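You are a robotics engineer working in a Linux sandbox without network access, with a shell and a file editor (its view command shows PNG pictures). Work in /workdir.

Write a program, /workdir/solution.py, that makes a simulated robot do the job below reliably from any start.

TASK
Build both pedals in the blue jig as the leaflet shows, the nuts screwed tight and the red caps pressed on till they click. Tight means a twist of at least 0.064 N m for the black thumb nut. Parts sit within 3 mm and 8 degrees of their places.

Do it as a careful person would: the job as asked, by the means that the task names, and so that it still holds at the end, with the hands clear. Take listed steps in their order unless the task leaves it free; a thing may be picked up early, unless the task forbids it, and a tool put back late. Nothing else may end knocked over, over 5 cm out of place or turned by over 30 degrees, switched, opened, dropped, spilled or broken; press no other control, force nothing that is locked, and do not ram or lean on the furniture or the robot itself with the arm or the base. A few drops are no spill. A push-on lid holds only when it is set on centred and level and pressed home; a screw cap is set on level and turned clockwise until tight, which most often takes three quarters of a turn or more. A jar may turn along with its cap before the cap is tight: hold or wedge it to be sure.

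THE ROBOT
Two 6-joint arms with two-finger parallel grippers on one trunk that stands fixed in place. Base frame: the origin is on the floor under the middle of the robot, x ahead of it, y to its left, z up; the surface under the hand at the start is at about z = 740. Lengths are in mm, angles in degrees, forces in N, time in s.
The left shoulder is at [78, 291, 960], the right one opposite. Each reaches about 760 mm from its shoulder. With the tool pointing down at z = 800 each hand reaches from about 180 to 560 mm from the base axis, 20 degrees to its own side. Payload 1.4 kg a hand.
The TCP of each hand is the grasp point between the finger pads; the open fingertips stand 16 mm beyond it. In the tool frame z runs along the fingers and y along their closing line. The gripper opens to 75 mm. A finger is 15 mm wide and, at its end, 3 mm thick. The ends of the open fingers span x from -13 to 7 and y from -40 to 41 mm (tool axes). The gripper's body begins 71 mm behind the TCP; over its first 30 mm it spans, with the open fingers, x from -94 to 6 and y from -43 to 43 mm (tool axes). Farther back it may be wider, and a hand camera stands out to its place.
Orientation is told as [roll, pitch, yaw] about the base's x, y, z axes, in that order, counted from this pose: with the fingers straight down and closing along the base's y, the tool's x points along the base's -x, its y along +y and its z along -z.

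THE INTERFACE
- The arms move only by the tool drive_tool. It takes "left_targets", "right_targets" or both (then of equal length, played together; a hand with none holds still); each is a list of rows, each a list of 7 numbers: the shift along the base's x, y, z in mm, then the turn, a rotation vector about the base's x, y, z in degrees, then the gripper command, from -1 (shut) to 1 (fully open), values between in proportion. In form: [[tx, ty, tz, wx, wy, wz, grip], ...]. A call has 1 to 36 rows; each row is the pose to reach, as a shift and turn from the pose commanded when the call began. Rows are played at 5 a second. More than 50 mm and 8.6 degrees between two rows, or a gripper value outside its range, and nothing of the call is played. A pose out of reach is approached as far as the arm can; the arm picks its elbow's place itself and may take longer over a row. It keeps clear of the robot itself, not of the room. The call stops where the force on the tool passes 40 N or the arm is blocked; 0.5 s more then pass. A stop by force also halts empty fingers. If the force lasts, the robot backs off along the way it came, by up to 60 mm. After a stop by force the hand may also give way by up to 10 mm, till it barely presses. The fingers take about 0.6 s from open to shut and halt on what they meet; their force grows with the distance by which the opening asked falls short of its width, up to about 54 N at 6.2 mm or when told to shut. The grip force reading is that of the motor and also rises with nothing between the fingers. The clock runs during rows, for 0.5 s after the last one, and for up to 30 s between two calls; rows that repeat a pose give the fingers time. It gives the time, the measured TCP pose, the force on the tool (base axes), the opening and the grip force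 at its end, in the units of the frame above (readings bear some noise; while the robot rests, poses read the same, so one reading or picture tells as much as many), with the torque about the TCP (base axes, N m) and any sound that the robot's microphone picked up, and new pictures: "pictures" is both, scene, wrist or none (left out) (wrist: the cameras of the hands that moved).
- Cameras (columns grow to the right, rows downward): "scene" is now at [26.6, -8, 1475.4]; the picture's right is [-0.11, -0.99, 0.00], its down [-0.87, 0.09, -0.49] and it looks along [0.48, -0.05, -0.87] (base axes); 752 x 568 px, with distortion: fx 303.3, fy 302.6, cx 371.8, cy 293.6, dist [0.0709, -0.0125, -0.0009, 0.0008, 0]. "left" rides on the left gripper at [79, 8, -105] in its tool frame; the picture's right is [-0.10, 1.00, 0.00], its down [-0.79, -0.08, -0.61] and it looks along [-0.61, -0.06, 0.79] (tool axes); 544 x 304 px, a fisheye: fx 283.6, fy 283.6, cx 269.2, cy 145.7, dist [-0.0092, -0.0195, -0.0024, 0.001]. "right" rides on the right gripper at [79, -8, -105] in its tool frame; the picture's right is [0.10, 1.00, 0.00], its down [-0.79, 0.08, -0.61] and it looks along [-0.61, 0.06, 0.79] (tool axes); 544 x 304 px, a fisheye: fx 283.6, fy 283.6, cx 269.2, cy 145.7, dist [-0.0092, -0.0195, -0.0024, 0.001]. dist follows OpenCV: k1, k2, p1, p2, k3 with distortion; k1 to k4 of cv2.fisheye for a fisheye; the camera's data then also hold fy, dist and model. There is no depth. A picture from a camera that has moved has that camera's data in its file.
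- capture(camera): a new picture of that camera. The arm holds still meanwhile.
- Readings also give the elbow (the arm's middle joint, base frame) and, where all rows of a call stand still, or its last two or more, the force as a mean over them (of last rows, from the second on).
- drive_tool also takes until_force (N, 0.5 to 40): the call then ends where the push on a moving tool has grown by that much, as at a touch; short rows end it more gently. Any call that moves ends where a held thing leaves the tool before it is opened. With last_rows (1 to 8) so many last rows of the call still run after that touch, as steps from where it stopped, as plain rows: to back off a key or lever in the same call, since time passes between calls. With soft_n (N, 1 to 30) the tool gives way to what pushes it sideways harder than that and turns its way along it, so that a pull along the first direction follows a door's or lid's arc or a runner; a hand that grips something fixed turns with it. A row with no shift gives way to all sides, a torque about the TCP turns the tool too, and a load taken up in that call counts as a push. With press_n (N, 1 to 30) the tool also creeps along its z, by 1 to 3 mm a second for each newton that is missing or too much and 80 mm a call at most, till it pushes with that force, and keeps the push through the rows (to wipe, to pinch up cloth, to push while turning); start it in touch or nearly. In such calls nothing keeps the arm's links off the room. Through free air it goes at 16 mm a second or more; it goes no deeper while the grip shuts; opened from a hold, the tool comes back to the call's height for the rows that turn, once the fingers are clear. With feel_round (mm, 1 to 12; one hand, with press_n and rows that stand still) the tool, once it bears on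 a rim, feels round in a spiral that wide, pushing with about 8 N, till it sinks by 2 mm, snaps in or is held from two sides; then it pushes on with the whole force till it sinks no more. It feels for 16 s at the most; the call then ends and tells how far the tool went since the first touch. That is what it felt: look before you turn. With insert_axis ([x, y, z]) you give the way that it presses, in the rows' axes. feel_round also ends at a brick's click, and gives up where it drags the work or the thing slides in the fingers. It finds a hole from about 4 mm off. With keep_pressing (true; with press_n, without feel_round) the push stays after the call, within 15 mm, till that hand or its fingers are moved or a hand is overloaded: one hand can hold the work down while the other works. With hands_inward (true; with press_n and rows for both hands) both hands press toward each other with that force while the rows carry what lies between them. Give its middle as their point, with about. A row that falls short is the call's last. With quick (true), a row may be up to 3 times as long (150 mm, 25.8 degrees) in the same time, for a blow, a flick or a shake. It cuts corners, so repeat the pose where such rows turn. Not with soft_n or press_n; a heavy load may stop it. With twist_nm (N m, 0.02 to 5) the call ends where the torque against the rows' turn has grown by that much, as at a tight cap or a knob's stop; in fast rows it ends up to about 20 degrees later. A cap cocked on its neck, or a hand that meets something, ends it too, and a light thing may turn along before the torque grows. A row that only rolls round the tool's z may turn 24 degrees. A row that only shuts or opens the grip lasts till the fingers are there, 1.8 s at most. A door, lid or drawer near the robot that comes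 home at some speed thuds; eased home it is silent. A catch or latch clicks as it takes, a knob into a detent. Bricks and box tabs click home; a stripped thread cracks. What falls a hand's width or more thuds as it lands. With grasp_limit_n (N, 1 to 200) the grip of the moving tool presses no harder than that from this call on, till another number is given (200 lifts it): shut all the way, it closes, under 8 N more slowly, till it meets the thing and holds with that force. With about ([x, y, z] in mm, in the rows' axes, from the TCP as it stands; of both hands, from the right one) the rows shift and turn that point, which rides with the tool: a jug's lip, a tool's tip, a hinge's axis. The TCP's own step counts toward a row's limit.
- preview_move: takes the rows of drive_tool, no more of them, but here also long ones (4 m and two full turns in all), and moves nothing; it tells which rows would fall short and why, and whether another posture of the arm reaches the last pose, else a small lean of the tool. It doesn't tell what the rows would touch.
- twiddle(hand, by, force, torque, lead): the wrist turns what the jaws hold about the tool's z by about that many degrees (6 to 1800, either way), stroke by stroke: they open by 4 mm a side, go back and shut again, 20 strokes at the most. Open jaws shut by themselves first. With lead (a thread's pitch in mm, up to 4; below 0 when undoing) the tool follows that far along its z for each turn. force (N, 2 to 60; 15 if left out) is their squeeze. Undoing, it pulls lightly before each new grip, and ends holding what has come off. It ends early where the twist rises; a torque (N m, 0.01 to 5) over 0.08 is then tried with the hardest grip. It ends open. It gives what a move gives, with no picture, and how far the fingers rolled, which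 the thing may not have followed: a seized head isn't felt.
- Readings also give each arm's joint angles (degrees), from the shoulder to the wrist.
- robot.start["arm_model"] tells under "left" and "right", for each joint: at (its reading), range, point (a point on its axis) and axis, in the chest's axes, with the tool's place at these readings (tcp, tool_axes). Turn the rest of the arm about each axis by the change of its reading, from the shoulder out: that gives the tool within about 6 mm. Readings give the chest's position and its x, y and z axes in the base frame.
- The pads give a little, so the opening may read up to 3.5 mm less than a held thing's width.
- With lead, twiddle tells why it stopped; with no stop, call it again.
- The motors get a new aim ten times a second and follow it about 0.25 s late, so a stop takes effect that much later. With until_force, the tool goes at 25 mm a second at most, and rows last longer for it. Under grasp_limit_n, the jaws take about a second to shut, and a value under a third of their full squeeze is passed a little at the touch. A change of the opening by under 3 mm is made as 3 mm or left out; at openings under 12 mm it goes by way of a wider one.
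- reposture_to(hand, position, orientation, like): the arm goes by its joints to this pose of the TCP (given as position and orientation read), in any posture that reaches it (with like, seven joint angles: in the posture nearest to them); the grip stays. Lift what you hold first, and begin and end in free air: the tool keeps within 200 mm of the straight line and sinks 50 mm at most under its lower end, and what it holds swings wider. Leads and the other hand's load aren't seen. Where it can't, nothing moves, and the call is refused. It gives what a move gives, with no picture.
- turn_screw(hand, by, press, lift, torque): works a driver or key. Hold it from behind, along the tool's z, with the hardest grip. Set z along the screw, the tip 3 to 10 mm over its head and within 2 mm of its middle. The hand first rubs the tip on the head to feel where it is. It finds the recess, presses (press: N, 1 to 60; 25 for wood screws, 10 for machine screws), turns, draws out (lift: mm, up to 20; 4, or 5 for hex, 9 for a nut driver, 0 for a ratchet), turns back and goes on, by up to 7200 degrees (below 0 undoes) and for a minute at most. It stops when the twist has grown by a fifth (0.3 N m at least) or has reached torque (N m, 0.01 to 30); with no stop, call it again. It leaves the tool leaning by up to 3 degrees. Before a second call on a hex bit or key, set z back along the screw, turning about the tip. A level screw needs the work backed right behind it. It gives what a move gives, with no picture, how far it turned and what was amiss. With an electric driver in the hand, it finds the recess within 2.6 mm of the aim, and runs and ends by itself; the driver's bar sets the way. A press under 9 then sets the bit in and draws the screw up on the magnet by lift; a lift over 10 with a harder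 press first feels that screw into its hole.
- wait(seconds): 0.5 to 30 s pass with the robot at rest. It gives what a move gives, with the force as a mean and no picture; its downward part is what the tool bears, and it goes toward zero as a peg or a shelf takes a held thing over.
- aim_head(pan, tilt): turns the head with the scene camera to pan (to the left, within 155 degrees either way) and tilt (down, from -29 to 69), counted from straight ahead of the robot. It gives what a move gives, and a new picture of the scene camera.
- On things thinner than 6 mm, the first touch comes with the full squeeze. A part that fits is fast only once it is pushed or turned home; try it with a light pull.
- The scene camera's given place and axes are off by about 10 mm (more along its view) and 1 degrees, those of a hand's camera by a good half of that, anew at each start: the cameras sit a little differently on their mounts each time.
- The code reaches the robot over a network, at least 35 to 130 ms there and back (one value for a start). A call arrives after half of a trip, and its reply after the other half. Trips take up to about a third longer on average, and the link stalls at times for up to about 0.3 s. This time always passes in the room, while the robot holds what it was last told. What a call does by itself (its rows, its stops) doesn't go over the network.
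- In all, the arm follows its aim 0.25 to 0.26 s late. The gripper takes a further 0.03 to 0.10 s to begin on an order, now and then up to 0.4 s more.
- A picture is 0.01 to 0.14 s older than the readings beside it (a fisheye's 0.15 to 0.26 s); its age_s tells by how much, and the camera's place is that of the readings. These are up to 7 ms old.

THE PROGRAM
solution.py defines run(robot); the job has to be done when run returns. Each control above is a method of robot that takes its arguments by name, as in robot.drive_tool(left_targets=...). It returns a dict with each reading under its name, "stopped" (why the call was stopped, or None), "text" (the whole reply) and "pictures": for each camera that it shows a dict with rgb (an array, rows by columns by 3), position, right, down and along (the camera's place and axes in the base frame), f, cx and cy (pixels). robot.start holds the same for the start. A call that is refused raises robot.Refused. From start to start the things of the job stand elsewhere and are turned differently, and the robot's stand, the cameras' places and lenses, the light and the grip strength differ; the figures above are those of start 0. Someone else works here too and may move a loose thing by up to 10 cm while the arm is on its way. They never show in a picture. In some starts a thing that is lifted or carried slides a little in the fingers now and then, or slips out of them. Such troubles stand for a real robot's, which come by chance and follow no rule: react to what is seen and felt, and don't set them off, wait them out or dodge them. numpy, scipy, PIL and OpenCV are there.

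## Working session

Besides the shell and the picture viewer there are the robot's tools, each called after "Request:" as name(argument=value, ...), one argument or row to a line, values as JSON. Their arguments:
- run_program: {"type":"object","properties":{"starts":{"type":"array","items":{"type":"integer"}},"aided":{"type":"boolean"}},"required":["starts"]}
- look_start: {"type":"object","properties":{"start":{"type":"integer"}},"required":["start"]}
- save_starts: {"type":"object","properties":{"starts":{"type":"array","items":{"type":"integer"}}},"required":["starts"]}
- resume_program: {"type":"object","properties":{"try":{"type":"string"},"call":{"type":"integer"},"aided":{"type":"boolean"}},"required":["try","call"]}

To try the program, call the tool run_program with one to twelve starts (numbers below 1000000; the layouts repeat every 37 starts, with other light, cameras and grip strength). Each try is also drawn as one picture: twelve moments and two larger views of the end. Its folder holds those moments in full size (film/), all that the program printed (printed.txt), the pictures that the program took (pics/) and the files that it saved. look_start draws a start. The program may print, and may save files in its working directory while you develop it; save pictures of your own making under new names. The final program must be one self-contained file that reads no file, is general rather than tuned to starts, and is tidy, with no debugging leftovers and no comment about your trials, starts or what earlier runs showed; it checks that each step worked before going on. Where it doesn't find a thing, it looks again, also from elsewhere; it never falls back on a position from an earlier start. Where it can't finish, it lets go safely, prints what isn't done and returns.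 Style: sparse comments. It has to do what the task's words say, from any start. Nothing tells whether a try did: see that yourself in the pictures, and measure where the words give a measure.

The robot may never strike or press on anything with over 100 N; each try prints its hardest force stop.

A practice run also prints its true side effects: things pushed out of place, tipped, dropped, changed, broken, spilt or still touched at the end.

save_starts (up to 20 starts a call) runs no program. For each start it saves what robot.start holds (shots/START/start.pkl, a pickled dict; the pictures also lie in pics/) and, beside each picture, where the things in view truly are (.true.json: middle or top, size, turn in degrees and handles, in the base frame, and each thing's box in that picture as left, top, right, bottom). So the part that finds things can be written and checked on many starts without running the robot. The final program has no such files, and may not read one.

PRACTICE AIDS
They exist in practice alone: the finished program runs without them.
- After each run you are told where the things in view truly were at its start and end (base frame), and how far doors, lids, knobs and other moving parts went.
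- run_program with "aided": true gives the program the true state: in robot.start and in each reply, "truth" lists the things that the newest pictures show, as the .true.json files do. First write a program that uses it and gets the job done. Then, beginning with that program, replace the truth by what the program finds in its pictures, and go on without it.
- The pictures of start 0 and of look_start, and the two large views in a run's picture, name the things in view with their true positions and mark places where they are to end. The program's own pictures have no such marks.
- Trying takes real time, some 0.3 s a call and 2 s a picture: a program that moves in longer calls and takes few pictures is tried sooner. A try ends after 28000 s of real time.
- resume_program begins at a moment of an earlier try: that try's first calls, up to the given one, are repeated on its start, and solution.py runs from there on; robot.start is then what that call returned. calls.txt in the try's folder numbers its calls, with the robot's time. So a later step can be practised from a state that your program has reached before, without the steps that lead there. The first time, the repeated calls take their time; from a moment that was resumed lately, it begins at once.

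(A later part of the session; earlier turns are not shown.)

```bash
cd /workdir; for s in 0 4 13 19; do echo "=== $s"; grep -E 'STAGED|inspect|^route|TROUBLE|RESULT|floor|in the way|SLID|checkpoint' runs/024_start$s/log.txt | sed -n '/STAGED DROP seal/,$p' | grep -v checkpoint | cut -c1-165; done | head -170
```

```text
=== 0
STAGED DROP seal [130.6 65.8 188.0] k 7/9 (c78 t166 r209)
TROUBLE the seal slipped out of the fingers (c80 t169 r211)
  inspect seal [130.1 66.3 30.0] -> [126.5 66.0 19.7] [0.0 0.0 1.0] merit 1.21 (0.77 0.88 0.05) lead 0.54
route seal l(-150,-15)(-135,-15) g[0.0 2.0] d0 to[149.8 64.0] 8.5  (c90 t190 r298)
  floor [-0.5 -0.2 -0.3][-0.2 0.1 -0.0] gap 32.9 F[-1.0 0.1 3.7] lag[-0.5 -0.1 2.3]
RESULT ok seal (c110 t259 r392)
route seal r(120,-15)(135,-15) g[0.0 2.0] d8 to[149.8 -64.0] 3.3  (c110 t259 r397)
RESULT ok seal (c126 t297 r443)
route large bearing r(45,20)(0,20) g[0.0 3.5] d16 to[149.8 -64.0] 1.2  (c126 t297 r444)
RESULT ok large bearing (c141 t325 r487)
route large bearing l(-45,20)(-60,20) g[0.0 3.5] d16 to[149.8 64.0] 1.2  (c141 t325 r488)
STAGED DROP large bearing [98.6 34.0 103.7] k 5/11 (c150 t343 r512)
TROUBLE the large bearing slipped out of the fingers (c152 t345 r514)
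  inspect large bearing [99.8 33.5 10.0] -> [97.6 35.9 3.8] [0.7 -0.3 -0.6] merit 0.80 (0.48 0.82 0.08) lead 0.16
route large bearing l(-21,2)(-135,-50) g[0.0 3.5] d16 to[149.8 64.0] 18.7  (c156 t350 r561)
  floor [-2.1 0.0 2.7][0.3 0.3 0.1] gap 30.2 F[0.6 -1.5 8.5] lag[-2.3 -0.1 5.3]
RESULT ok large bearing (c182 t418 r703)
route body l(-45,25)(-45,25) g[0.0 71.0] d0 to[149.8 64.0] 0.6  (c182 t418 r704)
    SLID [5.6 -0.3 14.5][-0.1 -3.2 -0.9] 0.58
RESULT ok body (c233 t522 r919)
route body r(36,25)(45,25) g[0.0 71.0] d0 to[149.8 -64.0] 0.6  (c233 t522 r919)
RESULT ok body (c259 t573 r995)
route small bearing r(15,15)(30,15) g[0.0 3.0] d12 to[149.8 -64.0] 1.0  (c259 t573 r997)
STAGED DROP small bearing [140.5 -103.2 198.4] k 7/10 (c267 t588 r1015)
TROUBLE the small bearing slipped out of the fingers (c269 t590 r1018)
  inspect small bearing [141.6 -103.1 30.0] -> [157.9 -97.6 31.2] [0.4 0.9 0.1] merit 0.57 (0.12 0.84 0.03) lead 0.32
  inspect small bearing [191.0 -126.0 10.0] -> [183.4 -135.9 7.6] [-0.1 -1.0 0.0] merit 0.42 (0.37 0.58 0.15) lead 0.49
  inspect small bearing [183.1 -139.9 7.6] -> [183.1 -143.1 8.1] [0.1 1.0 -0.1] merit 0.46 (0.42 0.45 0.12) lead 0.46
route small bearing r(-96,-28)(45,55) g[0.0 3.0] d8 to[149.8 -64.0] 9.1  (c277 t609 r1052)
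  floor [0.6 -0.1 -0.5][0.2 -0.1 -0.2] gap 25.9 F[0.4 -0.3 3.8] lag[0.4 0.4 1.9]
    SLID [0.9 -0.0 -0.5][-0.1 9.0 1.1] 0.73
RESULT ok small bearing (c309 t669 r1123)
route small bearing l(45,20)(-45,20) g[0.0 3.0] d12 to[149.8 64.0] 1.1  (c309 t669 r1125)
STAGED DROP small bearing [99.4 118.6 106.1] k 6/12 (c318 t688 r1143)
TROUBLE the small bearing slipped out of the fingers (c320 t690 r1144)
  inspect small bearing [100.5 118.2 10.0] -> [99.5 103.8 7.2] [1.0 0.0 -0.2] merit -0.43 (0.05 -0.68 0.03) lead 0.00
  inspect small bearing [153.0 78.0 30.0] -> [153.0 99.6 32.5] [-0.5 -0.9 -0.1] merit 0.80 (0.26 0.99 0.03) lead 0.02
  inspect small bearing [151.0 96.2 32.1] -> [163.7 79.5 31.4] [-1.0 -0.1 -0.1] merit 0.11 (0.57 -0.66 0.03) lead 0.18
  inspect small bearing [159.7 79.3 30.8] -> [165.3 76.2 28.9] [-0.9 -0.2 0.2] merit 0.06 (0.20 -0.08 0.04) lead 0.05
  inspect small bearing [367.0 -274.0 -2.0] -> [328.7 -302.1 -3.0] [0.5 0.3 0.8] merit -0.71 (0.00 -0.99 0.06) lead 0.12
  inspect small bearing [-73.0 -348.0 -2.0] -> [-105.9 -355.5 5.9] [0.9 -0.0 0.4] merit -0.17 (0.42 -0.96 0.01) lead 0.22
  inspect small bearing [257.0 404.0 -2.0] -> [251.9 406.7 -2.0] [1.0 -0.2 0.2] merit -0.14 (0.03 0.38 0.20) lead 0.39
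  inspect small bearing [121.0 96.0 30.0] -> [148.3 64.8 28.5] [0.9 0.4 0.0] merit 0.00 (0.00 0.00 0.00) lead 0.00
  inspect small bearing [175.0 -130.0 10.0] -> [144.3 -99.9 37.5] [0.1 0.8 -0.6] merit 0.71 (0.35 0.69 0.03) lead 0.04
  inspect small bearing [144.7 -96.8 34.9] -> [150.6 -98.3 37.0] [-0.3 0.9 -0.2] merit 0.40 (0.25 0.56 0.09) lead 0.40
  inspect small bearing [149.3 -94.6 36.1] -> [148.2 -72.9 28.8] [0.1 1.0 0.0] merit 0.10 (0.23 0.00 0.06) lead 0.12
  inspect small bearing [367.0 -12.0 -2.0] -> [359.9 2.4 -6.3] [0.8 0.3 0.6] merit -0.33 (0.06 -0.59 0.02) lead 0.03
  inspect small bearing [357.0 10.0 -2.0] -> [362.8 -3.4 -6.6] [0.9 0.3 0.4] merit -0.25 (0.07 -0.42 0.03) lead 0.15
  inspect small bearing [329.0 58.0 -2.0] -> [331.1 71.1 -5.7] [0.5 0.8 -0.3] merit -0.44 (0.00 -0.67 0.02) lead 0.05
  inspect small bearing [247.0 -348.0 -2.0] -> [209.4 -378.3 -14.9] [-0.3 1.0 -0.1] merit -0.42 (0.20 -0.94 0.03) lead 0.12
  inspect small bearing [221.0 -348.0 -2.0] -> [195.5 -307.3 -2.2] [-0.4 0.7 0.5] merit -0.63 (0.00 -1.01 0.01) lead 0.44
  inspect small bearing [-45.0 334.0 -2.0] -> [-42.1 304.9 0.4] [-1.0 0.1 -0.2] merit -0.28 (0.31 -0.82 0.05) lead 0.30
  inspect small bearing [-45.0 284.0 -2.0] -> [-47.0 274.7 7.3] [1.0 0.1 -0.0] merit 0.01 (0.52 -0.72 0.04) lead 0.79
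  inspect small bearing [369.0 96.0 -2.0] -> [400.4 132.0 -8.4] [0.7 -0.7 -0.1] merit 0.03 (0.03 0.09 0.03) lead 0.03
  inspect small bearing [27.0 -326.0 -2.0] -> [28.8 -322.2 3.2] [0.1 0.9 0.4] merit -0.43 (0.18 -0.77 0.08) lead 0.08
  inspect small bearing [349.0 298.0 -2.0] -> [341.9 301.0 2.8] [0.6 -0.8 -0.1] merit 0.03 (0.00 0.40 0.10) lead 0.02
  inspect small bearing [43.0 -352.0 -2.0] -> [44.8 -383.8 0.8] [0.1 1.0 0.2] merit -0.46 (0.17 -0.91 0.04) lead 0.09
  inspect small bearing [293.0 380.0 -2.0] -> [299.1 412.5 -4.3] [0.8 0.5 -0.2] merit 0.02 (0.00 0.09 0.02) lead 0.05
  inspect small bearing [309.0 300.0 -2.0] -> [337.7 290.0 -6.9] [0.5 -0.9 0.0] merit -0.22 (0.00 -0.14 0.07) lead 0.11
  inspect small bearing [145.0 -58.0 30.0] -> [129.5 -27.2 31.8] [0.4 0.9 -0.0] merit 0.07 (0.42 -0.57 0.00) lead 0.07
  inspect small bearing [131.2 -23.5 31.6] -> [136.6 -32.5 29.0] [0.7 0.7 -0.0] merit 0.03 (0.13 0.00 0.05) lead 0.45
  inspect small bearing [19.0 -400.0 -2.0] -> [-12.0 -423.5 -0.9] [0.2 0.8 -0.6] merit 0.22 (0.00 0.47 0.03) lead 0.13
  inspect small bearing [-11.4 -420.3 -3.4] -> [-10.4 -424.6 -1.4] [0.8 0.2 -0.6] merit 0.13 (0.00 0.30 0.02) lead 0.04
  inspect small bearing [-7.3 -423.7 -3.9] -> [-4.8 -416.3 -5.8] [-0.1 0.9 -0.3] merit 0.21 (0.09 0.38 0.05) lead 0.15
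  inspect small bearing [117.0 -56.0 10.0] -> [117.9 -51.1 1.9] [-0.8 0.4 -0.5] merit -0.21 (0.09 0.00 0.15) lead 0.39
  inspect small bearing [115.0 -8.0 10.0] -> [113.3 -31.7 -7.4] [0.3 1.0 0.1] merit 0.39 (0.22 0.30 0.01) lead 0.02
  inspect small bearing [114.4 -27.8 -6.9] -> [128.5 -27.5 38.1] [0.2 -1.0 0.1] merit -0.29 (0.19 -0.12 0.20) lead 0.05
  inspect small bearing [349.0 400.0 -2.0] -> [335.7 401.3 -4.0] [0.9 -0.0 -0.3] merit 0.00 (0.04 0.11 0.05) lead 0.00
  inspect small bearing [293.0 266.0 -2.0] -> [307.0 280.9 -4.6] [1.0 -0.1 -0.1] merit 0.08 (0.05 0.27 0.07) lead 0.15
  inspect small bearing [311.0 280.7 -4.9] -> [310.9 281.5 -3.4] [0.7 0.1 -0.7] merit -0.00 (0.01 0.20 0.06) lead 0.12
  inspect small bearing [135.0 326.0 -2.0] -> [168.2 308.3 -5.0] [0.2 -1.0 0.2] merit 0.07 (0.00 0.12 0.00) lead 0.11
  inspect small bearing [168.9 304.4 -4.0] -> [167.0 303.7 6.6] [-0.6 0.8 -0.0] merit -0.43 (0.40 -0.72 0.20) lead 0.06
  inspect small bearing [-19.0 -406.0 -2.0] -> [-16.4 -423.6 2.8] [0.1 0.9 -0.4] merit 0.13 (0.01 0.28 0.03) lead 0.05
  inspect small bearing [-16.1 -419.9 1.3] -> [-12.0 -418.3 0.1] [0.8 -0.4 -0.4] merit 0.12 (0.00 0.28 0.02) lead 0.29
  inspect small bearing [-8.6 -419.7 -1.7] -> [-8.2 -425.0 -4.8] [0.6 -0.7 -0.3] merit -0.01 (0.05 0.02 0.04) lead 0.08
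  inspect small bearing [163.0 212.0 10.0] -> [177.8 215.0 -3.6] [-0.1 0.1 1.0] merit -0.32 (0.00 -0.53 0.00) lead 1.10
  inspect small bearing [125.0 68.0 30.0] -> [108.4 93.2 10.2] [0.9 -0.0 0.3] merit -0.34 (0.16 -0.75 0.02) lead 0.15
  inspect small bearing [219.0 58.0 -2.0] -> [179.0 54.7 6.7] [1.0 -0.0 0.0] merit 0.32 (0.55 -0.33 0.02) lead 0.61
  inspect small bearing [183.1 54.6 6.9] -> [143.6 75.9 3.9] [-0.0 1.0 -0.2] merit 0.59 (0.00 0.99 0.00) lead 0.00
  inspect small bearing [143.6 79.9 3.1] -> [151.1 101.0 34.2] [-0.4 -0.9 -0.1] merit 0.82 (0.31 0.98 0.04) lead 0.12
route small bearing  inf  (c460 t1018 r1472)
TROUBLE there is no way to carry the small bearing (c460 t1018 r1496)
  inspect small bearing [149.4 97.4 30.0] -> [149.2 73.0 20.6] [0.4 -0.9 0.1] merit 1.29 (1.00 0.48 0.00) lead 0.83
route small bearing  inf  (c464 t1058 r1526)
TROUBLE there is no way to carry the small bearing (c464 t1058 r1544)
  inspect small bearing [150.9 69.4 30.0] -> [182.2 93.9 37.5] [0.9 -0.4 0.0] merit 0.32 (0.11 0.50 0.04) lead 0.50
  inspect small bearing [185.9 92.2 37.5] -> [151.7 97.6 31.6] [0.2 -1.0 -0.1] merit 0.63 (0.19 0.94 0.06) lead 0.50
  inspect small bearing [1.0 -402.0 -2.0] -> [0.5 -417.4 -2.4] [0.4 0.8 -0.5] merit 0.24 (0.00 0.53 0.04) lead 0.05
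  inspect small bearing [2.0 -414.2 -4.4] -> [-2.8 -425.6 -9.5] [0.8 -0.3 -0.5] merit 0.08 (0.02 0.22 0.03) lead 0.25
  inspect small bearing [0.5 -426.7 -11.7] -> [-6.6 -412.3 -0.2] [0.7 -0.7 -0.1] merit 0.06 (0.04 0.38 0.10) lead 0.05
  inspect small bearing [291.0 224.0 -2.0] -> [298.7 222.4 1.2] [0.7 -0.6 -0.4] merit 0.10 (0.03 0.17 0.02) lead 0.45
  inspect small bearing [301.7 220.2 -0.4] -> [301.1 224.8 1.2] [0.7 -0.3 -0.6] merit 0.03 (0.00 0.10 0.01) lead 0.14
  inspect small bearing [289.0 270.0 -2.0] -> [309.3 271.3 -5.2] [0.9 -0.2 -0.3] merit -0.01 (0.00 0.17 0.05) lead 0.32
  inspect small bearing [257.0 404.0 -2.0] -> [255.8 413.5 3.6] [0.7 0.2 -0.7] merit -0.04 (0.00 0.37 0.13) lead 0.05
  inspect small bearing [121.0 98.0 30.0] -> [154.3 99.7 31.2] [0.3 -0.9 -0.0] merit 0.70 (0.23 0.92 0.04) lead 0.03
  inspect small bearing [155.7 95.9 31.1] -> [155.1 98.2 34.2] [-0.9 -0.3 -0.3] merit 0.61 (0.24 0.92 0.09) lead 0.16
  inspect small bearing [175.0 -130.0 10.0] -> [148.7 -99.9 34.3] [-0.1 1.0 -0.1] merit 0.62 (0.12 0.94 0.03) lead 0.13
  inspect small bearing [91.0 216.0 10.0] -> [92.0 212.3 2.3] [-0.5 0.9 0.0] merit 0.56 (0.00 0.93 0.00) lead 0.00
  inspect small bearing [89.9 215.7 2.4] -> [88.5 215.3 2.1] [0.5 0.8 -0.2] merit 1.20 (1.00 0.37 0.01) lead 0.41
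route small bearing  inf  (c515 t1210 r1707)
TROUBLE there is no way to carry the small bearing (c515 t1210 r1747)
RESULT FAILED small bearing (c515 t1210 r1747)
route bush r(0,15)(15,15) g[0.0 4.0] d6 to[149.8 -64.0] 1.1  (c515 t1210 r1748)
STAGED DROP bush [103.9 -57.9 190.3] k 4/8 (c524 t1256 r1776)
TROUBLE the bush slipped out of the fingers (c526 t1258 r1777)
  inspect bush [102.8 -58.6 10.0] -> [110.2 -40.4 0.0] [0.1 -0.0 1.0] merit 0.90 (0.75 0.83 0.17) lead 0.31
route bush  inf  (c530 t1264 r1809)
TROUBLE there is no way to carry the bush (c530 t1264 r1809)
  inspect bush [110.7 -40.4 10.0] -> [110.4 -40.3 0.1] [0.1 -0.0 1.0] merit 0.84 (0.67 0.73 0.13) lead 0.12
route bush  inf  (c534 t1296 r1854)
TROUBLE there is no way to carry the bush (c534 t1296 r1854)
  inspect bush [110.4 -40.3 10.0] -> [110.3 -40.1 -0.2] [0.1 -0.1 1.0] merit 0.83 (0.67 0.73 0.14) lead 0.19
route bush  inf  (c538 t1332 r1897)
TROUBLE there is no way to carry the bush (c538 t1332 r1897)
RESULT FAILED bush (c538 t1332 r1897)
=== 4
STAGED DROP seal [96.1 107.9 161.8] k 4/9 (c74 t175 r216)
TROUBLE the seal slipped out of the fingers (c76 t178 r218)
  inspect seal [95.6 108.3 10.0] -> [96.8 108.7 0.0] [0.0 -0.0 1.0] merit 0.83 (0.77 0.18 0.02) lead 0.19
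route seal l(15,25)(15,25) g[0.0 2.0] d12 to[149.8 64.0] 7.4  (c80 t185 r255)
  floor [-0.5 -0.6 -0.6][-0.1 0.3 -0.1] gap 33.0 F[-1.0 -0.5 6.7] lag[-0.2 -0.0 1.9]
RESULT ok seal (c96 t241 r363)
route seal l(-135,35)(-30,35) g[0.0 2.0] d8 to[149.8 -64.0] 3.8  (c96 t241 r370)
RESULT ok seal (c111 t280 r414)
route large bearing r(45,20)(15,20) g[0.0 3.5] d16 to[149.8 -64.0] 1.2  (c111 t280 r415)
RESULT ok large bearing (c127 t314 r455)
route large bearing l(45,15)(-15,15) g[0.0 3.5] d16 to[149.8 64.0] 1.2  (c127 t314 r459)
STAGED DROP large bearing [34.2 36.1 52.4] k 2/11 (c136 t333 r484)
TROUBLE the large bearing slipped out of the fingers (c138 t336 r486)
  inspect large bearing [34.7 36.0 10.0] -> [33.7 39.0 3.7] [0.1 -0.8 -0.6] merit 0.74 (0.50 0.72 0.10) lead 0.11
route large bearing l(-80,-2)(-135,-55) g[0.0 3.5] d20 to[149.8 64.0] 12.1  (c142 t342 r506)
  floor [-0.3 0.8 -0.5][-0.1 0.1 -0.0] gap 29.8 F[-2.5 2.8 2.5] lag[-0.6 0.6 2.0]
    SLID [2.4 -0.5 4.2][-1.2 47.4 2.0] 0.63
RESULT ok large bearing (c164 t391 r572)
route body l(-45,20)(-45,20) g[0.0 71.0] d0 to[149.8 64.0] 0.3  (c164 t391 r573)
RESULT ok body (c198 t460 r700)
route body r(95,20)(45,25) g[0.0 71.0] d0 to[149.8 -64.0] 0.6  (c198 t460 r701)
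RESULT ok body (c229 t521 r817)
route small bearing r(0,20)(45,20) g[0.0 3.0] d12 to[149.8 -64.0] 1.1  (c229 t521 r819)
STAGED DROP small bearing [142.9 -85.4 189.0] k 8/10 (c237 t537 r839)
TROUBLE the small bearing slipped out of the fingers (c239 t540 r842)
  inspect small bearing [144.3 -84.3 30.0] -> [159.9 -87.0 26.3] [1.0 -0.2 -0.1] merit 0.37 (0.57 -0.19 0.05) lead 0.49
  inspect small bearing [163.8 -88.0 26.0] -> [167.8 -87.7 23.3] [-0.9 -0.5 0.1] merit 0.27 (0.12 0.33 0.02) lead 0.32
  inspect small bearing [164.3 -89.7 23.6] -> [136.7 -100.0 29.1] [-0.4 -0.9 0.1] merit -0.79 (0.06 -0.56 0.26) lead 0.12
  inspect small bearing [311.0 280.0 -2.0] -> [298.7 277.3 -5.7] [0.1 -1.0 0.0] merit 0.28 (0.16 0.33 0.04) lead 0.26
  inspect small bearing [299.1 273.3 -5.6] -> [298.5 270.6 -3.3] [0.1 0.9 -0.4] merit 0.11 (0.09 0.30 0.08) lead 0.17
  inspect small bearing [298.9 274.3 -5.0] -> [301.5 277.1 -1.7] [0.8 -0.2 -0.6] merit -0.01 (0.00 0.27 0.09) lead 0.03
  inspect small bearing [325.0 240.0 -2.0] -> [298.6 276.6 -4.2] [0.1 -1.0 -0.2] merit 0.25 (0.16 0.45 0.09) lead 0.26
  inspect small bearing [299.1 272.7 -5.0] -> [297.1 277.7 -3.8] [0.3 -0.9 -0.1] merit 0.22 (0.14 0.43 0.09) lead 0.15
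  inspect small bearing [298.4 273.9 -4.1] -> [297.7 276.1 -2.3] [0.7 0.2 -0.7] merit 0.12 (0.05 0.33 0.07) lead 0.06
  inspect small bearing [343.0 162.0 -2.0] -> [369.1 184.6 4.3] [0.9 -0.2 -0.4] merit -0.10 (0.00 -0.10 0.02) lead 0.24
  inspect small bearing [255.0 404.0 -2.0] -> [261.8 413.4 -2.4] [0.8 0.4 -0.5] merit -0.05 (0.06 0.01 0.06) lead 0.22
  inspect small bearing [121.0 -106.0 30.0] -> [153.2 -98.5 32.4] [-0.3 0.9 -0.3] merit 0.54 (0.05 0.87 0.01) lead 0.01
  inspect small bearing [152.0 -94.9 31.2] -> [167.7 -93.3 26.9] [-0.9 0.3 -0.3] merit 0.60 (0.21 0.87 0.06) lead 0.81
  inspect small bearing [325.0 306.0 -2.0] -> [316.4 284.0 -5.7] [0.7 0.0 -0.7] merit 0.01 (0.00 0.12 0.03) lead 0.28
  inspect small bearing [383.0 240.0 -2.0] -> [401.3 255.1 -1.3] [0.9 0.3 -0.2] merit -0.01 (0.03 0.02 0.02) lead 0.01
  inspect small bearing [369.0 132.0 -2.0] -> [378.8 131.8 -4.8] [0.9 -0.3 -0.1] merit 0.06 (0.06 0.08 0.03) lead 0.26
  inspect small bearing [382.7 130.6 -5.4] -> [399.9 149.0 -5.7] [1.0 -0.2 -0.1] merit -0.11 (0.00 -0.02 0.05) lead 0.76
  inspect small bearing [163.0 82.0 30.0] -> [155.7 98.2 28.7] [-0.4 -0.9 -0.1] merit 0.83 (0.30 0.98 0.03) lead 0.45
route small bearing  inf  (c299 t702 r1015)
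TROUBLE there is no way to carry the small bearing (c299 t702 r1042)
  inspect small bearing [154.1 94.5 30.0] -> [159.0 74.0 31.2] [-0.7 -0.7 0.0] merit 0.26 (0.27 -0.01 0.00) lead 0.25
  inspect small bearing [156.3 71.0 31.2] -> [153.4 58.3 28.5] [0.9 -0.4 -0.0] merit 0.06 (0.06 0.00 0.00) lead 0.53
  inspect small bearing [157.1 56.6 28.5] -> [150.0 63.8 28.5] [-0.3 1.0 0.0] merit -0.46 (0.00 -0.77 0.00) lead 0.00
  inspect small bearing [181.0 -258.0 10.0] -> [176.5 -219.6 1.6] [0.1 -0.1 1.0] merit -0.20 (0.35 0.10 0.31) lead 0.15
  inspect small bearing [89.0 -126.0 10.0] -> [91.7 -95.8 3.3] [-1.0 0.1 0.1] merit -0.05 (0.31 -0.23 0.11) lead 0.10
  inspect small bearing [293.0 236.0 -2.0] -> [315.7 224.1 -5.1] [0.9 0.0 -0.5] merit -0.02 (0.00 0.13 0.05) lead 0.05
  inspect small bearing [255.0 404.0 -2.0] -> [257.4 415.0 10.1] [0.6 0.4 -0.7] merit -0.04 (0.00 0.10 0.05) lead 0.20
  inspect small bearing [121.0 -106.0 30.0] -> [150.8 -100.7 34.1] [-0.1 1.0 -0.1] merit 0.57 (0.06 0.98 0.04) lead 0.14
```

```bash
cd /workdir; grep -l -E 'slipped|SLID' runs/0*/log.txt; for f in runs/01[0-9]_*/log.txt runs/02[01]_*/log.txt; do grep -H -B4 -E 'raised: .*slipped|SLID' $f | cut -c1-200; done | head -120
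```

```text
runs/019_start0/log.txt
runs/019_start1/log.txt
runs/019_start19/log.txt
runs/019_start4/log.txt
runs/020_start13/log.txt
runs/020_start19/log.txt
runs/021_start47/log.txt
runs/021_start60/log.txt
runs/022_start0/log.txt
runs/022_start13/log.txt
runs/022_start19/log.txt
runs/022_start4/log.txt
runs/024_start0/log.txt
runs/024_start13/log.txt
runs/024_start19/log.txt
runs/024_start4/log.txt
runs/019_start0/log.txt-    miss -0.4 -0.2 -0.2 [-0.2 -0.0 -0.1] gap 26.2 F[1.5 1.5 0.5] lag[0.1 -0.7 -0.1]
runs/019_start0/log.txt-  shut gap 15.8 F[1.1 1.7 6.0] lag[-1.3 0.9 2.7]
runs/019_start0/log.txt-  #138 c372 r 850 0.88 e[-1.1 1.6 -0.6][-0.1 0.1 0.2] | small bearing 52 0.06 d[-0.1 0.0 -0.1][-0.0 -0.1 0.0]
runs/019_start0/log.txt-  #139 c375 r 799 0.84 e[1.1 -1.2 0.1][0.2 -0.1 -0.3] | small bearing 50 0.08 d[-1.6 0.0 -1.2][-0.1 -0.2 0.1] | body 255 0.78 d[-0.1 0.0 0.0][-0.2 0.2 0.0]
runs/019_start0/log.txt:    SLID [-4.2 -0.2 3.5][0.2 4.6 0.9] 0.43
--
runs/019_start0/log.txt-    miss -0.8 -1.0 0.0 [0.9 0.2 0.1] gap 15.6 F[2.2 1.7 0.8] lag[-0.2 -0.4 0.5]
runs/019_start0/log.txt-  #152 c406 r 768 0.85 e[0.4 -0.3 0.0][0.1 -0.1 -0.1] | small bearing 42 0.28 d[-0.2 0.0 -0.1][0.1 0.1 -0.1] | body 271 0.70 d[0.1 0.1 0.0][-0.2 0.3 0.0]
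runs/019_start0/log.txt-    miss 0.2 -0.8 1.0 [0.3 -0.4 0.1] gap 15.6 F[-2.3 -2.1 -0.7] lag[0.5 -0.0 0.7]
runs/019_start0/log.txt-  #153 c408 r 766 0.85 e[-0.1 -0.1 -0.0][0.1 0.0 0.0] | small bearing 41 0.26 d[0.0 -0.0 0.0][0.0 0.2 -0.0] | body 271 0.70 d[-0.0 -0.0 -0.0][-0.0 0.0 -0.0]
runs/019_start0/log.txt:    SLID [-0.1 0.1 1.5][-0.2 6.9 -0.3] 0.41
--
runs/019_start0/log.txt-    miss -0.9 -1.1 -1.3 [0.1 -1.2 0.6] gap 6.0 F[3.0 -2.2 0.4] lag[-0.9 -0.2 -1.1]
runs/019_start0/log.txt-  #342 c994 l 759 0.86 e[-0.5 -0.1 -0.1][-0.0 -0.1 -0.1] | reflector 39 0.81 d[0.1 0.2 -0.1][-0.2 0.1 0.0] | body 170 0.84 d[-0.0 0.0 0.0][0.0 0.0 0.0]
runs/019_start0/log.txt-    miss 0.9 -1.0 1.9 [0.1 -0.5 0.0] gap 6.0 F[-0.3 0.4 1.4] lag[0.3 -1.0 1.8]
runs/019_start0/log.txt-  #343 c996 l 765 0.84 e[-0.3 0.1 0.1][-0.0 -0.1 -0.0] | reflector 40 0.65 d[-0.1 -0.2 0.1][0.2 -0.1 -0.0] | body 175 0.83 d[-0.0 -0.0 0.0][0.1 0.0 0.1]
runs/019_start0/log.txt:    SLID [-0.0 0.2 -0.6][0.4 -3.1 1.4] 0.82
runs/019_start1/log.txt-  #365 c910 r 1106 0.85 e[0.3 -0.3 0.0][-0.1 0.0 -0.1] | body 300 0.55 d[0.5 0.4 -0.3][-0.2 -0.1 0.5]
runs/019_start1/log.txt-  TEXT c911 heard: thud
runs/019_start1/log.txt-  TEXT c911 stopped in row 13 (right hand): the held thing left the tool; the commanded pose is now the measured one
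runs/019_start1/log.txt-  STOP stopped in row 13 (right hand): the held thing left the tool; the commanded pose is now the measured one
runs/019_start1/log.txt:  raised: the body slipped out of the fingers
runs/019_start19/log.txt-  #96 c266 l 974 0.87 e[0.0 -0.0 0.0][-0.1 -0.0 -0.0] | small bearing 55 0.47 d[-0.0 -0.0 -0.0][0.0 -0.2 -0.0] | body 333 0.73 d[-0.0 -0.1 -0.0][0.0 0.0 0.1]
runs/019_start19/log.txt-    miss 0.7 -0.1 0.6 [-0.6 -0.6 0.1] gap 15.9 F[-0.4 0.2 -0.6] lag[1.1 0.7 0.4]
runs/019_start19/log.txt-  edge 22 at 18.1 [0.9 -0.2] gap 15.9 F[-1.1 0.0 0.7] lag[0.8 -0.2 1.9]
runs/019_start19/log.txt-  #97 c269 l 989 0.85 e[-0.1 0.3 -0.3][-0.1 -0.1 -0.0] | small bearing 45 0.35 d[-0.2 0.0 -0.1][-0.0 -0.1 0.0]
runs/019_start19/log.txt:    SLID [-1.5 0.1 0.5][-0.1 -10.6 0.5] 0.53
runs/019_start4/log.txt-  #30 c89 l 946 0.76 e[0.1 0.3 -0.2][0.1 0.1 0.1] | seal 39 0.47 d[0.3 0.1 -0.1][0.0 0.2 0.0]
runs/019_start4/log.txt-    miss -0.2 -0.5 -0.2 [0.1 -0.4 -0.1] gap 32.1 F[0.4 -0.8 -0.3] lag[-0.1 -0.5 -0.2]
runs/019_start4/log.txt-  shut gap 22.3 F[1.7 -1.7 1.2] lag[0.1 0.1 0.2]
runs/019_start4/log.txt-  #31 c92 l 929 0.87 e[0.7 0.2 -1.3][0.2 0.1 0.1] | seal 58 0.51 d[-0.7 -0.2 -0.0][-0.2 5.9 -0.1]
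runs/019_start4/log.txt:    SLID [-1.0 0.0 1.9][-1.6 4.0 -0.5] 0.69
runs/020_start13/log.txt-TRIAL bush pulse no [0.4 -0.2] 5.1 [4.7 4.7 4.6] t10 gap 12.2 F[-4.2 1.5 14.8] lag[0.2 -0.2 3.6] (c281 t536 r1703)
runs/020_start13/log.txt-TRIAL bush direct [0.4 -0.4] 4.7
runs/020_start13/log.txt-TRIAL bush direct [-0.3 -0.4] 5.0
runs/020_start13/log.txt-  #60 c288 l 665 0.95 e[-0.4 -0.4 0.2][-0.1 0.1 0.0] | bush 20 0.54 d[0.1 -0.1 -0.0][-0.0 0.1 0.0] | body 212 0.43 d[-0.1 0.0 -0.0][-0.1 -0.2 -0.2]
runs/020_start13/log.txt:    SLID [-2.0 0.0 1.8][-0.2 -4.4 0.2] 0.72
runs/020_start19/log.txt-  TEXT c199 left hand out of reach, approached as far as the arm can: row 8 (row 8: joint 4 at its end (1 is at the shoulder); short by 5.0 mm and 2.0 degrees)
runs/020_start19/log.txt-  #41 c200 l 1298 0.49 e[4.8 -2.6 -7.9][-0.6 -1.3 -0.1] | body 392 0.04 d[44.4 4.1 -11.6][-2.2 30.1 1.5] | spindle 39 0.21 d[-0.0 -0.0 -0.0][0.2 -0.0 0.0]
runs/020_start19/log.txt-  TEXT c201 stopped in row 8 (left hand): the held thing left the tool; the commanded pose is now the measured one
runs/020_start19/log.txt-  STOP stopped in row 8 (left hand): the held thing left the tool; the commanded pose is now the measured one
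runs/020_start19/log.txt:  raised: the body slipped out of the fingers
runs/021_start47/log.txt-  shut gap 25.0 F[-0.8 -0.2 0.4] lag[-0.2 -0.0 -0.8]
runs/021_start47/log.txt-  #162 c519 l 754 0.82 e[-0.4 -0.2 -0.1][-0.0 0.1 -0.0] | cap 42 0.26 d[-0.1 -0.0 0.2][-0.1 -0.3 -0.2]
runs/021_start47/log.txt-set down cap [45.0 250.0 0.0] [0.0 0.0 1.0] (c519 t1119 r2271)
runs/021_start47/log.txt-  #163 c521 l 474 0.95 e[0.3 -0.9 -0.5][0.1 -0.3 0.1] | cap 52 0.43 d[-0.5 0.0 -0.0][0.1 -2.0 0.2]
runs/021_start47/log.txt:    SLID [-2.4 0.1 2.7][-0.1 -0.2 -0.3] 0.60
--
runs/021_start47/log.txt-  #209 c662 l 825 0.91 e[-0.2 -0.2 -0.3][-0.1 0.0 -0.1] | reflector 53 0.61 d[-0.1 -0.1 0.0][0.3 -0.1 1.7]
runs/021_start47/log.txt-  #210 c665 l 873 0.92 e[-0.2 0.2 0.0][-0.0 -0.2 0.1] | reflector 36 0.81 d[-0.1 0.1 -0.0][-0.2 -0.1 -0.1] | body 240 0.58 d[0.0 0.1 -0.0][-0.0 -0.0 -0.1]
runs/021_start47/log.txt-    miss 0.2 -0.4 -1.2 [0.0 -0.0 -0.1] gap 6.1 F[1.7 -1.9 0.4] lag[0.1 -0.3 -1.3]
runs/021_start47/log.txt-  #211 c667 l 876 0.92 e[-0.4 0.1 -0.3][-0.0 -0.1 0.0] | reflector 37 0.68 d[-0.1 -0.1 0.0][0.1 -0.1 0.0] | body 240 0.59 d[-0.0 0.0 0.0][0.0 0.0 -0.1]
runs/021_start47/log.txt:    SLID [0.8 0.4 -1.7][-0.7 1.1 -1.6] 0.89
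runs/021_start60/log.txt-  #18 c53 l 725 0.92 e[0.3 1.0 0.4][-0.1 -0.2 -0.0] | spindle 90 0.94 d[-0.1 -0.1 0.0][-0.3 0.7 -0.0]
runs/021_start60/log.txt-    miss -1.0 -0.1 0.6 [0.0 -0.9 0.2] gap 17.3 F[-0.8 0.1 0.8] lag[-0.2 -0.5 0.7]
runs/021_start60/log.txt-  shut gap 7.8 F[-0.7 -0.5 -0.3] lag[-0.2 -0.1 -0.1]
runs/021_start60/log.txt-  #19 c56 l 701 0.93 e[0.1 0.6 -0.3][0.0 0.1 0.1] | spindle 66 0.46 d[-3.8 -1.4 1.8][1.2 -4.0 -0.6]
runs/021_start60/log.txt:    SLID [7.1 0.9 9.3][-0.3 4.8 2.3] 0.85
```

```bash
cd /workdir; for f in runs/024_*/log.txt runs/022_*/log.txt; do grep -H -B5 -E 'left the tool; the|SLID' $f | grep -v '  STOP' | cut -c1-200; done | head -100
```

```text
runs/024_start0/log.txt-  #64 c184 l 1016 0.88 e[-0.1 0.4 -0.2][-0.1 0.0 0.2] | body 328 0.68 d[0.1 -0.6 -0.1][-0.4 0.0 -0.2]
runs/024_start0/log.txt-  #65 c186 l 1100 0.86 e[-0.2 -0.3 0.2][-0.0 -0.0 0.0] | body 380 0.59 d[0.0 0.1 0.2][0.0 -0.0 0.0]
runs/024_start0/log.txt-    miss -0.4 0.1 0.4 [0.2 -0.2 0.1] gap 34.8 F[0.3 -0.2 1.0] lag[-0.2 0.7 0.4]
runs/024_start0/log.txt-  shut gap 25.2 F[0.3 0.1 1.7] lag[-0.2 0.4 0.5]
runs/024_start0/log.txt-  #66 c189 l 1179 0.85 e[-0.5 0.1 -1.0][-0.1 0.1 0.0] | body 401 0.19 d[0.6 0.4 -0.8][1.2 0.4 3.3]
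runs/024_start0/log.txt:    SLID [5.6 -0.3 14.5][-0.1 -3.2 -0.9] 0.58
--
runs/024_start0/log.txt-    miss -0.3 -0.8 1.2 [-0.1 -0.0 -0.6] gap 25.9 F[-0.3 0.1 1.8] lag[0.3 -0.1 1.4]
runs/024_start0/log.txt-  floor [0.6 -0.1 -0.5][0.2 -0.1 -0.2] gap 25.9 F[0.4 -0.3 3.8] lag[0.4 0.4 1.9]
runs/024_start0/log.txt-  shut gap 15.8 F[-1.7 -0.9 0.6] lag[1.3 0.1 0.1]
runs/024_start0/log.txt-  #95 c285 r 624 0.84 e[-0.4 -0.3 -0.3][-0.0 0.3 -0.0] | small bearing 26 0.48 d[0.4 0.1 0.2][0.1 -0.9 -0.2]
runs/024_start0/log.txt-  #96 c288 r 594 0.86 e[-0.7 -0.1 -0.8][0.1 0.2 -0.2] | small bearing 25 0.49 d[-0.1 -0.1 -0.0][-0.2 -0.6 0.5] | body 187 0.75 d[-0.2 0.3 -0.0][-0.1 -0.3 -0.2]
runs/024_start0/log.txt:    SLID [0.9 -0.0 -0.5][-0.1 9.0 1.1] 0.73
runs/024_start13/log.txt-  #135 c371 r 895 0.76 e[0.3 -1.7 0.0][-0.1 0.1 -0.2] | small bearing 0 0.00 d[0.0 0.0 0.0][0.0 0.0 0.0]
runs/024_start13/log.txt-    miss 0.5 -1.2 0.1 [-0.1 -0.3 0.2] gap 25.9 F[0.6 -0.4 1.2] lag[0.7 0.4 0.2]
runs/024_start13/log.txt-  #136 c373 r 891 0.76 e[0.2 -0.4 -0.3][0.1 0.0 0.0] | small bearing 0 0.00 d[0.0 0.0 0.0][0.0 0.0 0.0]
runs/024_start13/log.txt-    miss 0.8 -0.6 0.4 [-0.1 -0.3 0.2] gap 25.9 F[-0.3 -1.4 1.2] lag[0.8 -0.1 0.6]
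runs/024_start13/log.txt-  shut gap 16.2 F[-1.3 0.0 -0.4] lag[0.5 -0.6 -0.1]
runs/024_start13/log.txt:  TEXT c375 stopped in row 5 (right hand): the held thing left the tool; the commanded pose is now the measured one
runs/024_start4/log.txt-  #50 c150 l 549 0.90 e[0.2 0.6 0.1][0.0 -0.0 -0.0] | large bearing 32 0.61 d[0.3 -0.0 -0.2][0.1 -0.2 0.3]
runs/024_start4/log.txt-    miss -0.3 0.5 -0.5 [-0.1 0.2 -0.3] gap 29.8 F[-2.5 2.9 0.0] lag[0.2 0.1 -0.7]
runs/024_start4/log.txt-  floor [-0.3 0.8 -0.5][-0.1 0.1 -0.0] gap 29.8 F[-2.5 2.8 2.5] lag[-0.6 0.6 2.0]
runs/024_start4/log.txt-  shut gap 20.2 F[1.0 -1.0 1.7] lag[0.2 0.1 0.3]
runs/024_start4/log.txt-  #51 c154 l 613 0.93 e[0.2 -0.1 -0.3][-0.1 0.0 0.0] | large bearing 80 0.39 d[-1.7 0.3 -1.2][0.1 1.9 0.2]
runs/024_start4/log.txt:    SLID [2.4 -0.5 4.2][-1.2 47.4 2.0] 0.63
```

```bash
cd /workdir; for s in 4 13 19; do echo "=== $s"; grep -E 'STAGED|inspect|^route|TROUBLE|RESULT|floor|in the way|SLID|checkpoint' runs/024_start$s/log.txt | sed -n '/STAGED DROP seal/,$p' | grep -v checkpoint | awk '/inspect/{n++; if(n>3) next} !/inspect/{n=0} {print}' | cut -c1-165 | tail -n +$([ $s = 4 ] && echo 28 || echo 1); done | head -120
```

```text
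=== 4
  inspect small bearing [164.3 -89.7 23.6] -> [136.7 -100.0 29.1] [-0.4 -0.9 0.1] merit -0.79 (0.06 -0.56 0.26) lead 0.12
route small bearing  inf  (c299 t702 r1015)
TROUBLE there is no way to carry the small bearing (c299 t702 r1042)
  inspect small bearing [154.1 94.5 30.0] -> [159.0 74.0 31.2] [-0.7 -0.7 0.0] merit 0.26 (0.27 -0.01 0.00) lead 0.25
  inspect small bearing [156.3 71.0 31.2] -> [153.4 58.3 28.5] [0.9 -0.4 -0.0] merit 0.06 (0.06 0.00 0.00) lead 0.53
  inspect small bearing [157.1 56.6 28.5] -> [150.0 63.8 28.5] [-0.3 1.0 0.0] merit -0.46 (0.00 -0.77 0.00) lead 0.00
route small bearing  inf  (c349 t882 r1188)
TROUBLE there is no way to carry the small bearing (c349 t882 r1188)
  inspect small bearing [118.0 -15.4 30.0] -> [136.9 -25.2 29.2] [-0.1 -1.0 0.0] merit -0.16 (0.41 -0.50 0.13) lead 0.15
  inspect small bearing [373.0 316.0 -2.0] -> [407.8 291.3 -7.5] [0.9 0.0 -0.3] merit -0.13 (0.00 -0.06 0.05) lead 0.14
  inspect small bearing [319.0 186.0 -2.0] -> [345.8 208.8 3.7] [0.9 0.1 -0.3] merit -0.14 (0.00 -0.06 0.05) lead 0.15
route small bearing l(-1,20)(-45,25) g[0.0 3.0] d12 to[149.8 -64.0] 2.6  (c360 t908 r1215)
TROUBLE the small bearing is not where it was (c362 t916 r1221)
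RESULT FAILED small bearing (c362 t916 r1221)
route small bearing l(15,15)(-45,15) g[0.0 3.0] d12 to[149.8 64.0] 1.0  (c362 t916 r1224)
STAGED DROP small bearing [143.5 90.8 183.4] k 8/10 (c370 t932 r1243)
TROUBLE the small bearing slipped out of the fingers (c372 t934 r1246)
  inspect small bearing [144.2 90.5 30.0] -> [165.4 86.1 29.4] [-1.0 -0.1 -0.3] merit 0.98 (0.64 0.62 0.01) lead 0.95
route small bearing  inf  (c382 t953 r1271)
TROUBLE there is no way to carry the small bearing (c382 t953 r1278)
  inspect small bearing [161.5 85.5 30.0] -> [147.8 102.3 27.9] [0.1 -1.0 0.0] merit 0.62 (0.33 0.66 0.05) lead 0.14
route small bearing  inf  (c392 t986 r1313)
TROUBLE there is no way to carry the small bearing (c392 t986 r1332)
  inspect small bearing [148.4 98.3 30.0] -> [151.1 67.4 21.6] [-0.3 1.0 0.0] merit 0.58 (0.00 0.97 0.00) lead 0.38
  inspect small bearing [179.0 -206.0 10.0] -> [180.5 -215.8 1.8] [-0.7 0.7 0.0] merit 0.30 (0.00 0.51 0.00) lead 0.00
  inspect small bearing [177.8 -212.8 1.9] -> [177.8 -211.6 -3.8] [0.1 0.0 1.0] merit 0.34 (0.00 0.56 0.00) lead 0.15
route small bearing  inf  (c411 t1061 r1411)
TROUBLE there is no way to carry the small bearing (c411 t1061 r1411)
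RESULT FAILED small bearing (c411 t1061 r1411)
=== 13
STAGED DROP seal [19.8 140.0 134.7] k 3/9 (c80 t178 r214)
TROUBLE the seal slipped out of the fingers (c82 t181 r216)
  inspect seal [20.4 140.2 10.0] -> [18.7 140.3 -0.0] [0.0 0.0 1.0] merit 0.72 (0.74 0.11 0.04) lead 0.72
route seal r(165,-5)(0,-5) g[0.0 2.0] d1 to[50.0 0.0] > l(-150,-15)(60,-15) g[0.0 2.0] d4 to[149.8 64.0] 12.2  (c86 t189 r321)
  floor [0.1 0.3 -0.5][-0.1 0.0 -0.0] gap 32.1 F[-1.2 -4.2 2.5] lag[-0.2 0.4 1.8]
  inspect seal [50.4 0.4 10.0] -> [49.5 1.7 0.3] [0.0 0.0 1.0] merit 0.81 (0.79 0.13 0.03) lead 0.33
route seal l(-120,30)(15,30) g[0.0 2.0] d8 to[149.8 64.0] 6.8  (c109 t272 r421)
  floor [-0.6 -0.4 -0.6][0.2 0.3 -0.0] gap 31.1 F[-2.8 2.1 6.7] lag[-0.3 -0.1 1.8]
RESULT ok seal (c126 t330 r484)
route seal r(45,-15)(-60,-15) g[0.0 2.0] d4 to[149.8 -64.0] 2.5  (c126 t330 r492)
RESULT ok seal (c146 t374 r549)
route large bearing r(135,15)(30,15) g[0.0 3.5] d16 to[149.8 -64.0] 1.1  (c146 t374 r557)
RESULT ok large bearing (c162 t414 r600)
route large bearing l(-135,10)(-30,10) g[0.0 3.5] d20 to[149.8 64.0] 1.1  (c162 t414 r605)
STAGED DROP large bearing [47.6 43.3 58.8] k 3/13 (c175 t441 r630)
TROUBLE the large bearing slipped out of the fingers (c177 t444 r631)
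  inspect large bearing [47.9 44.0 10.0] -> [43.9 43.9 5.7] [0.9 0.4 -0.2] merit 0.78 (0.58 0.94 0.18) lead 0.30
route large bearing  inf  (c181 t451 r657)
TROUBLE there is no way to carry the large bearing (c181 t451 r718)
  inspect large bearing [48.0 45.9 10.0] -> [48.8 48.4 5.3] [-0.6 -0.7 -0.3] merit 0.78 (0.52 0.88 0.13) lead 0.18
route large bearing  inf  (c185 t488 r759)
TROUBLE there is no way to carry the large bearing (c185 t488 r817)
  inspect large bearing [46.1 44.9 10.0] -> [49.5 46.8 4.5] [-0.9 -0.4 0.2] merit 0.71 (0.58 0.89 0.20) lead 0.24
route large bearing r(25,21)(-60,-55) g[0.0 3.5] d44 to[149.8 64.0] 18.5  (c189 t525 r854)
  floor [1.0 -1.8 2.5][-0.6 -0.3 0.2] gap 29.4 F[-0.4 -0.5 13.0] lag[0.7 -1.6 5.0]
  inspect large bearing [149.8 64.2 30.0] -> [128.5 79.9 25.3] [0.2 1.0 -0.2] merit 0.32 (0.60 0.36 0.25) lead 0.13
  inspect large bearing [129.4 84.3 24.2] -> [128.1 86.6 24.7] [0.7 -0.6 -0.5] merit 0.37 (0.43 0.30 0.12) lead 0.25
  inspect large bearing [131.1 84.0 22.4] -> [124.1 84.7 29.2] [0.9 -0.2 -0.3] merit 0.07 (0.28 0.20 0.17) lead 0.08
TROUBLE the large bearing did not reach its seat (c306 t805 r1207)
RESULT FAILED large bearing (c306 t805 r1207)
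route body r(30,20)(45,20) g[0.0 71.0] d0 to[149.8 -64.0] 0.2  (c306 t805 r1209)
RESULT ok body (c343 t877 r1333)
route small bearing r(75,15)(45,15) g[0.0 3.0] d12 to[149.8 -64.0] 1.0  (c343 t877 r1336)
STAGED DROP small bearing [57.6 -166.5 89.3] k 2/10 (c351 t892 r1349)
TROUBLE the small bearing slipped out of the fingers (c353 t894 r1350)
  inspect small bearing [56.9 -165.5 10.0] -> [89.3 -168.0 17.8] [-0.2 0.9 -0.3] merit 0.56 (0.00 0.99 0.02) lead 0.02
  inspect small bearing [88.7 -164.3 16.4] -> [87.5 -168.6 20.3] [0.3 1.0 0.0] merit 0.53 (0.07 0.97 0.06) lead 0.06
  inspect small bearing [88.7 -164.7 20.3] -> [91.5 -167.4 19.9] [-0.9 0.3 -0.0] merit 0.40 (0.03 0.87 0.08) lead 0.04
route small bearing r(2,39)(-75,-50) g[0.0 3.0] d13 to[149.8 -64.0] 5.4  (c366 t927 r1378)
TROUBLE the small bearing slipped out of the fingers (c377 t950 r1405)
  inspect small bearing [90.5 -165.9 10.0] -> [93.5 -158.0 9.4] [-0.8 -0.6 0.2] merit 0.80 (0.40 0.87 0.06) lead 0.20
route small bearing  inf  (c381 t958 r1424)
TROUBLE there is no way to carry the small bearing (c381 t958 r1445)
  inspect small bearing [90.4 -160.5 10.0] -> [83.9 -158.7 12.2] [0.4 -0.9 0.1] merit 0.67 (0.19 0.95 0.04) lead 0.02
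  inspect small bearing [85.3 -162.5 12.5] -> [91.1 -166.5 15.0] [-1.0 0.2 -0.1] merit 0.62 (0.16 0.89 0.04) lead 0.03
  inspect small bearing [87.1 -165.8 14.4] -> [90.9 -166.6 15.0] [-1.0 0.2 -0.1] merit 0.56 (0.19 0.86 0.07) lead 0.07
TROUBLE a small bearing is not to be found (c569 t1442 r1857)
RESULT FAILED small bearing (c569 t1442 r1857)
=== 19
STAGED DROP seal [121.9 74.1 132.5] k 8/12 (c80 t152 r193)
TROUBLE the seal slipped out of the fingers (c82 t155 r195)
  inspect seal [122.6 74.0 30.0] -> [120.7 74.1 20.0] [0.0 -0.0 1.0] merit 1.25 (0.78 0.86 0.02) lead 0.65
route seal l(75,-25)(90,-25) g[0.0 2.0] d8 to[149.8 64.0] 9.4  (c92 t174 r244)
  floor [0.3 -0.9 -0.8][-0.3 0.1 0.1] gap 32.9 F[-5.2 1.4 2.8] lag[0.3 -1.3 1.7]
RESULT ok seal (c110 t237 r384)
route seal r(45,35)(30,35) g[0.0 2.0] d8 to[149.8 -64.0] 3.8  (c110 t237 r386)
RESULT ok seal (c128 t274 r433)
route large bearing r(45,30)(30,30) g[0.0 3.5] d8 to[149.8 -64.0] 1.8  (c128 t274 r433)
RESULT ok large bearing (c147 t305 r479)
route large bearing l(45,25)(-30,25) g[0.0 3.5] d12 to[149.8 64.0] 1.4  (c147 t305 r479)
STAGED DROP large bearing [104.1 41.0 122.5] k 8/13 (c156 t325 r504)
TROUBLE the large bearing slipped out of the fingers (c158 t327 r506)
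  inspect large bearing [106.3 40.0 10.0] -> [102.8 42.4 3.2] [0.7 -0.4 -0.6] merit 0.73 (0.44 0.77 0.09) lead 0.18
route large bearing  inf  (c162 t333 r531)
TROUBLE there is no way to carry the large bearing (c162 t333 r599)
  inspect large bearing [106.1 40.6 10.0] -> [101.9 41.2 4.3] [0.8 -0.1 -0.6] merit 0.83 (0.52 0.77 0.08) lead 0.36
route large bearing  inf  (c166 t370 r637)
TROUBLE there is no way to carry the large bearing (c166 t370 r708)
  inspect large bearing [105.7 40.6 10.0] -> [102.2 41.1 2.7] [0.9 -0.2 -0.4] merit 0.78 (0.50 0.74 0.08) lead 0.44
route large bearing  inf  (c170 t407 r743)
TROUBLE there is no way to carry the large bearing (c170 t407 r796)
RESULT FAILED large bearing (c170 t407 r796)
route body r(26,35)(45,35) g[0.0 71.0] d0 to[149.8 -64.0] 2.4  (c170 t407 r796)
RESULT ok body (c196 t489 r889)
route small bearing r(15,30)(15,30) g[0.0 3.0] d13 to[149.8 -64.0] 2.2  (c196 t489 r890)
STAGED DROP small bearing [146.8 -92.0 208.6] k 8/10 (c204 t504 r908)
TROUBLE the small bearing slipped out of the fingers (c206 t507 r910)
  inspect small bearing [147.6 -92.9 30.0] -> [155.0 -71.1 27.5] [0.3 -1.0 0.1] merit -0.09 (0.00 0.11 0.08) lead 0.12
  inspect small bearing [309.0 284.0 -2.0] -> [295.8 276.6 -3.4] [0.9 -0.5 -0.2] merit 0.22 (0.07 0.39 0.04) lead 0.13
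  inspect small bearing [299.3 274.6 -4.2] -> [298.9 275.2 -4.1] [1.0 0.2 -0.2] merit 0.14 (0.03 0.36 0.05) lead 0.05
route small bearing  inf  (c238 t585 r1010)
TROUBLE there is no way to carry the small bearing (c238 t585 r1088)
  inspect small bearing [105.6 40.2 10.0] -> [101.8 42.2 8.5] [0.7 -0.3 -0.7] merit 0.62 (0.37 0.76 0.10) lead 0.36
route small bearing r(141,4)(45,50) g[0.0 3.0] d8 to[149.8 -64.0] 11.1  (c242 t621 r1119)
  floor [1.1 0.4 -1.6][0.4 0.2 -0.1] gap 27.4 F[1.3 1.2 0.3] lag[0.7 0.6 0.8]
TROUBLE the fingers did not get the small bearing (c251 t676 r1171)
  inspect small bearing [103.7 40.8 10.0] -> [105.1 46.5 7.1] [0.5 0.7 -0.5] merit 0.61 (0.33 0.76 0.09) lead 0.92
route small bearing  inf  (c255 t690 r1205)
TROUBLE there is no way to carry the small bearing (c255 t690 r1272)
```

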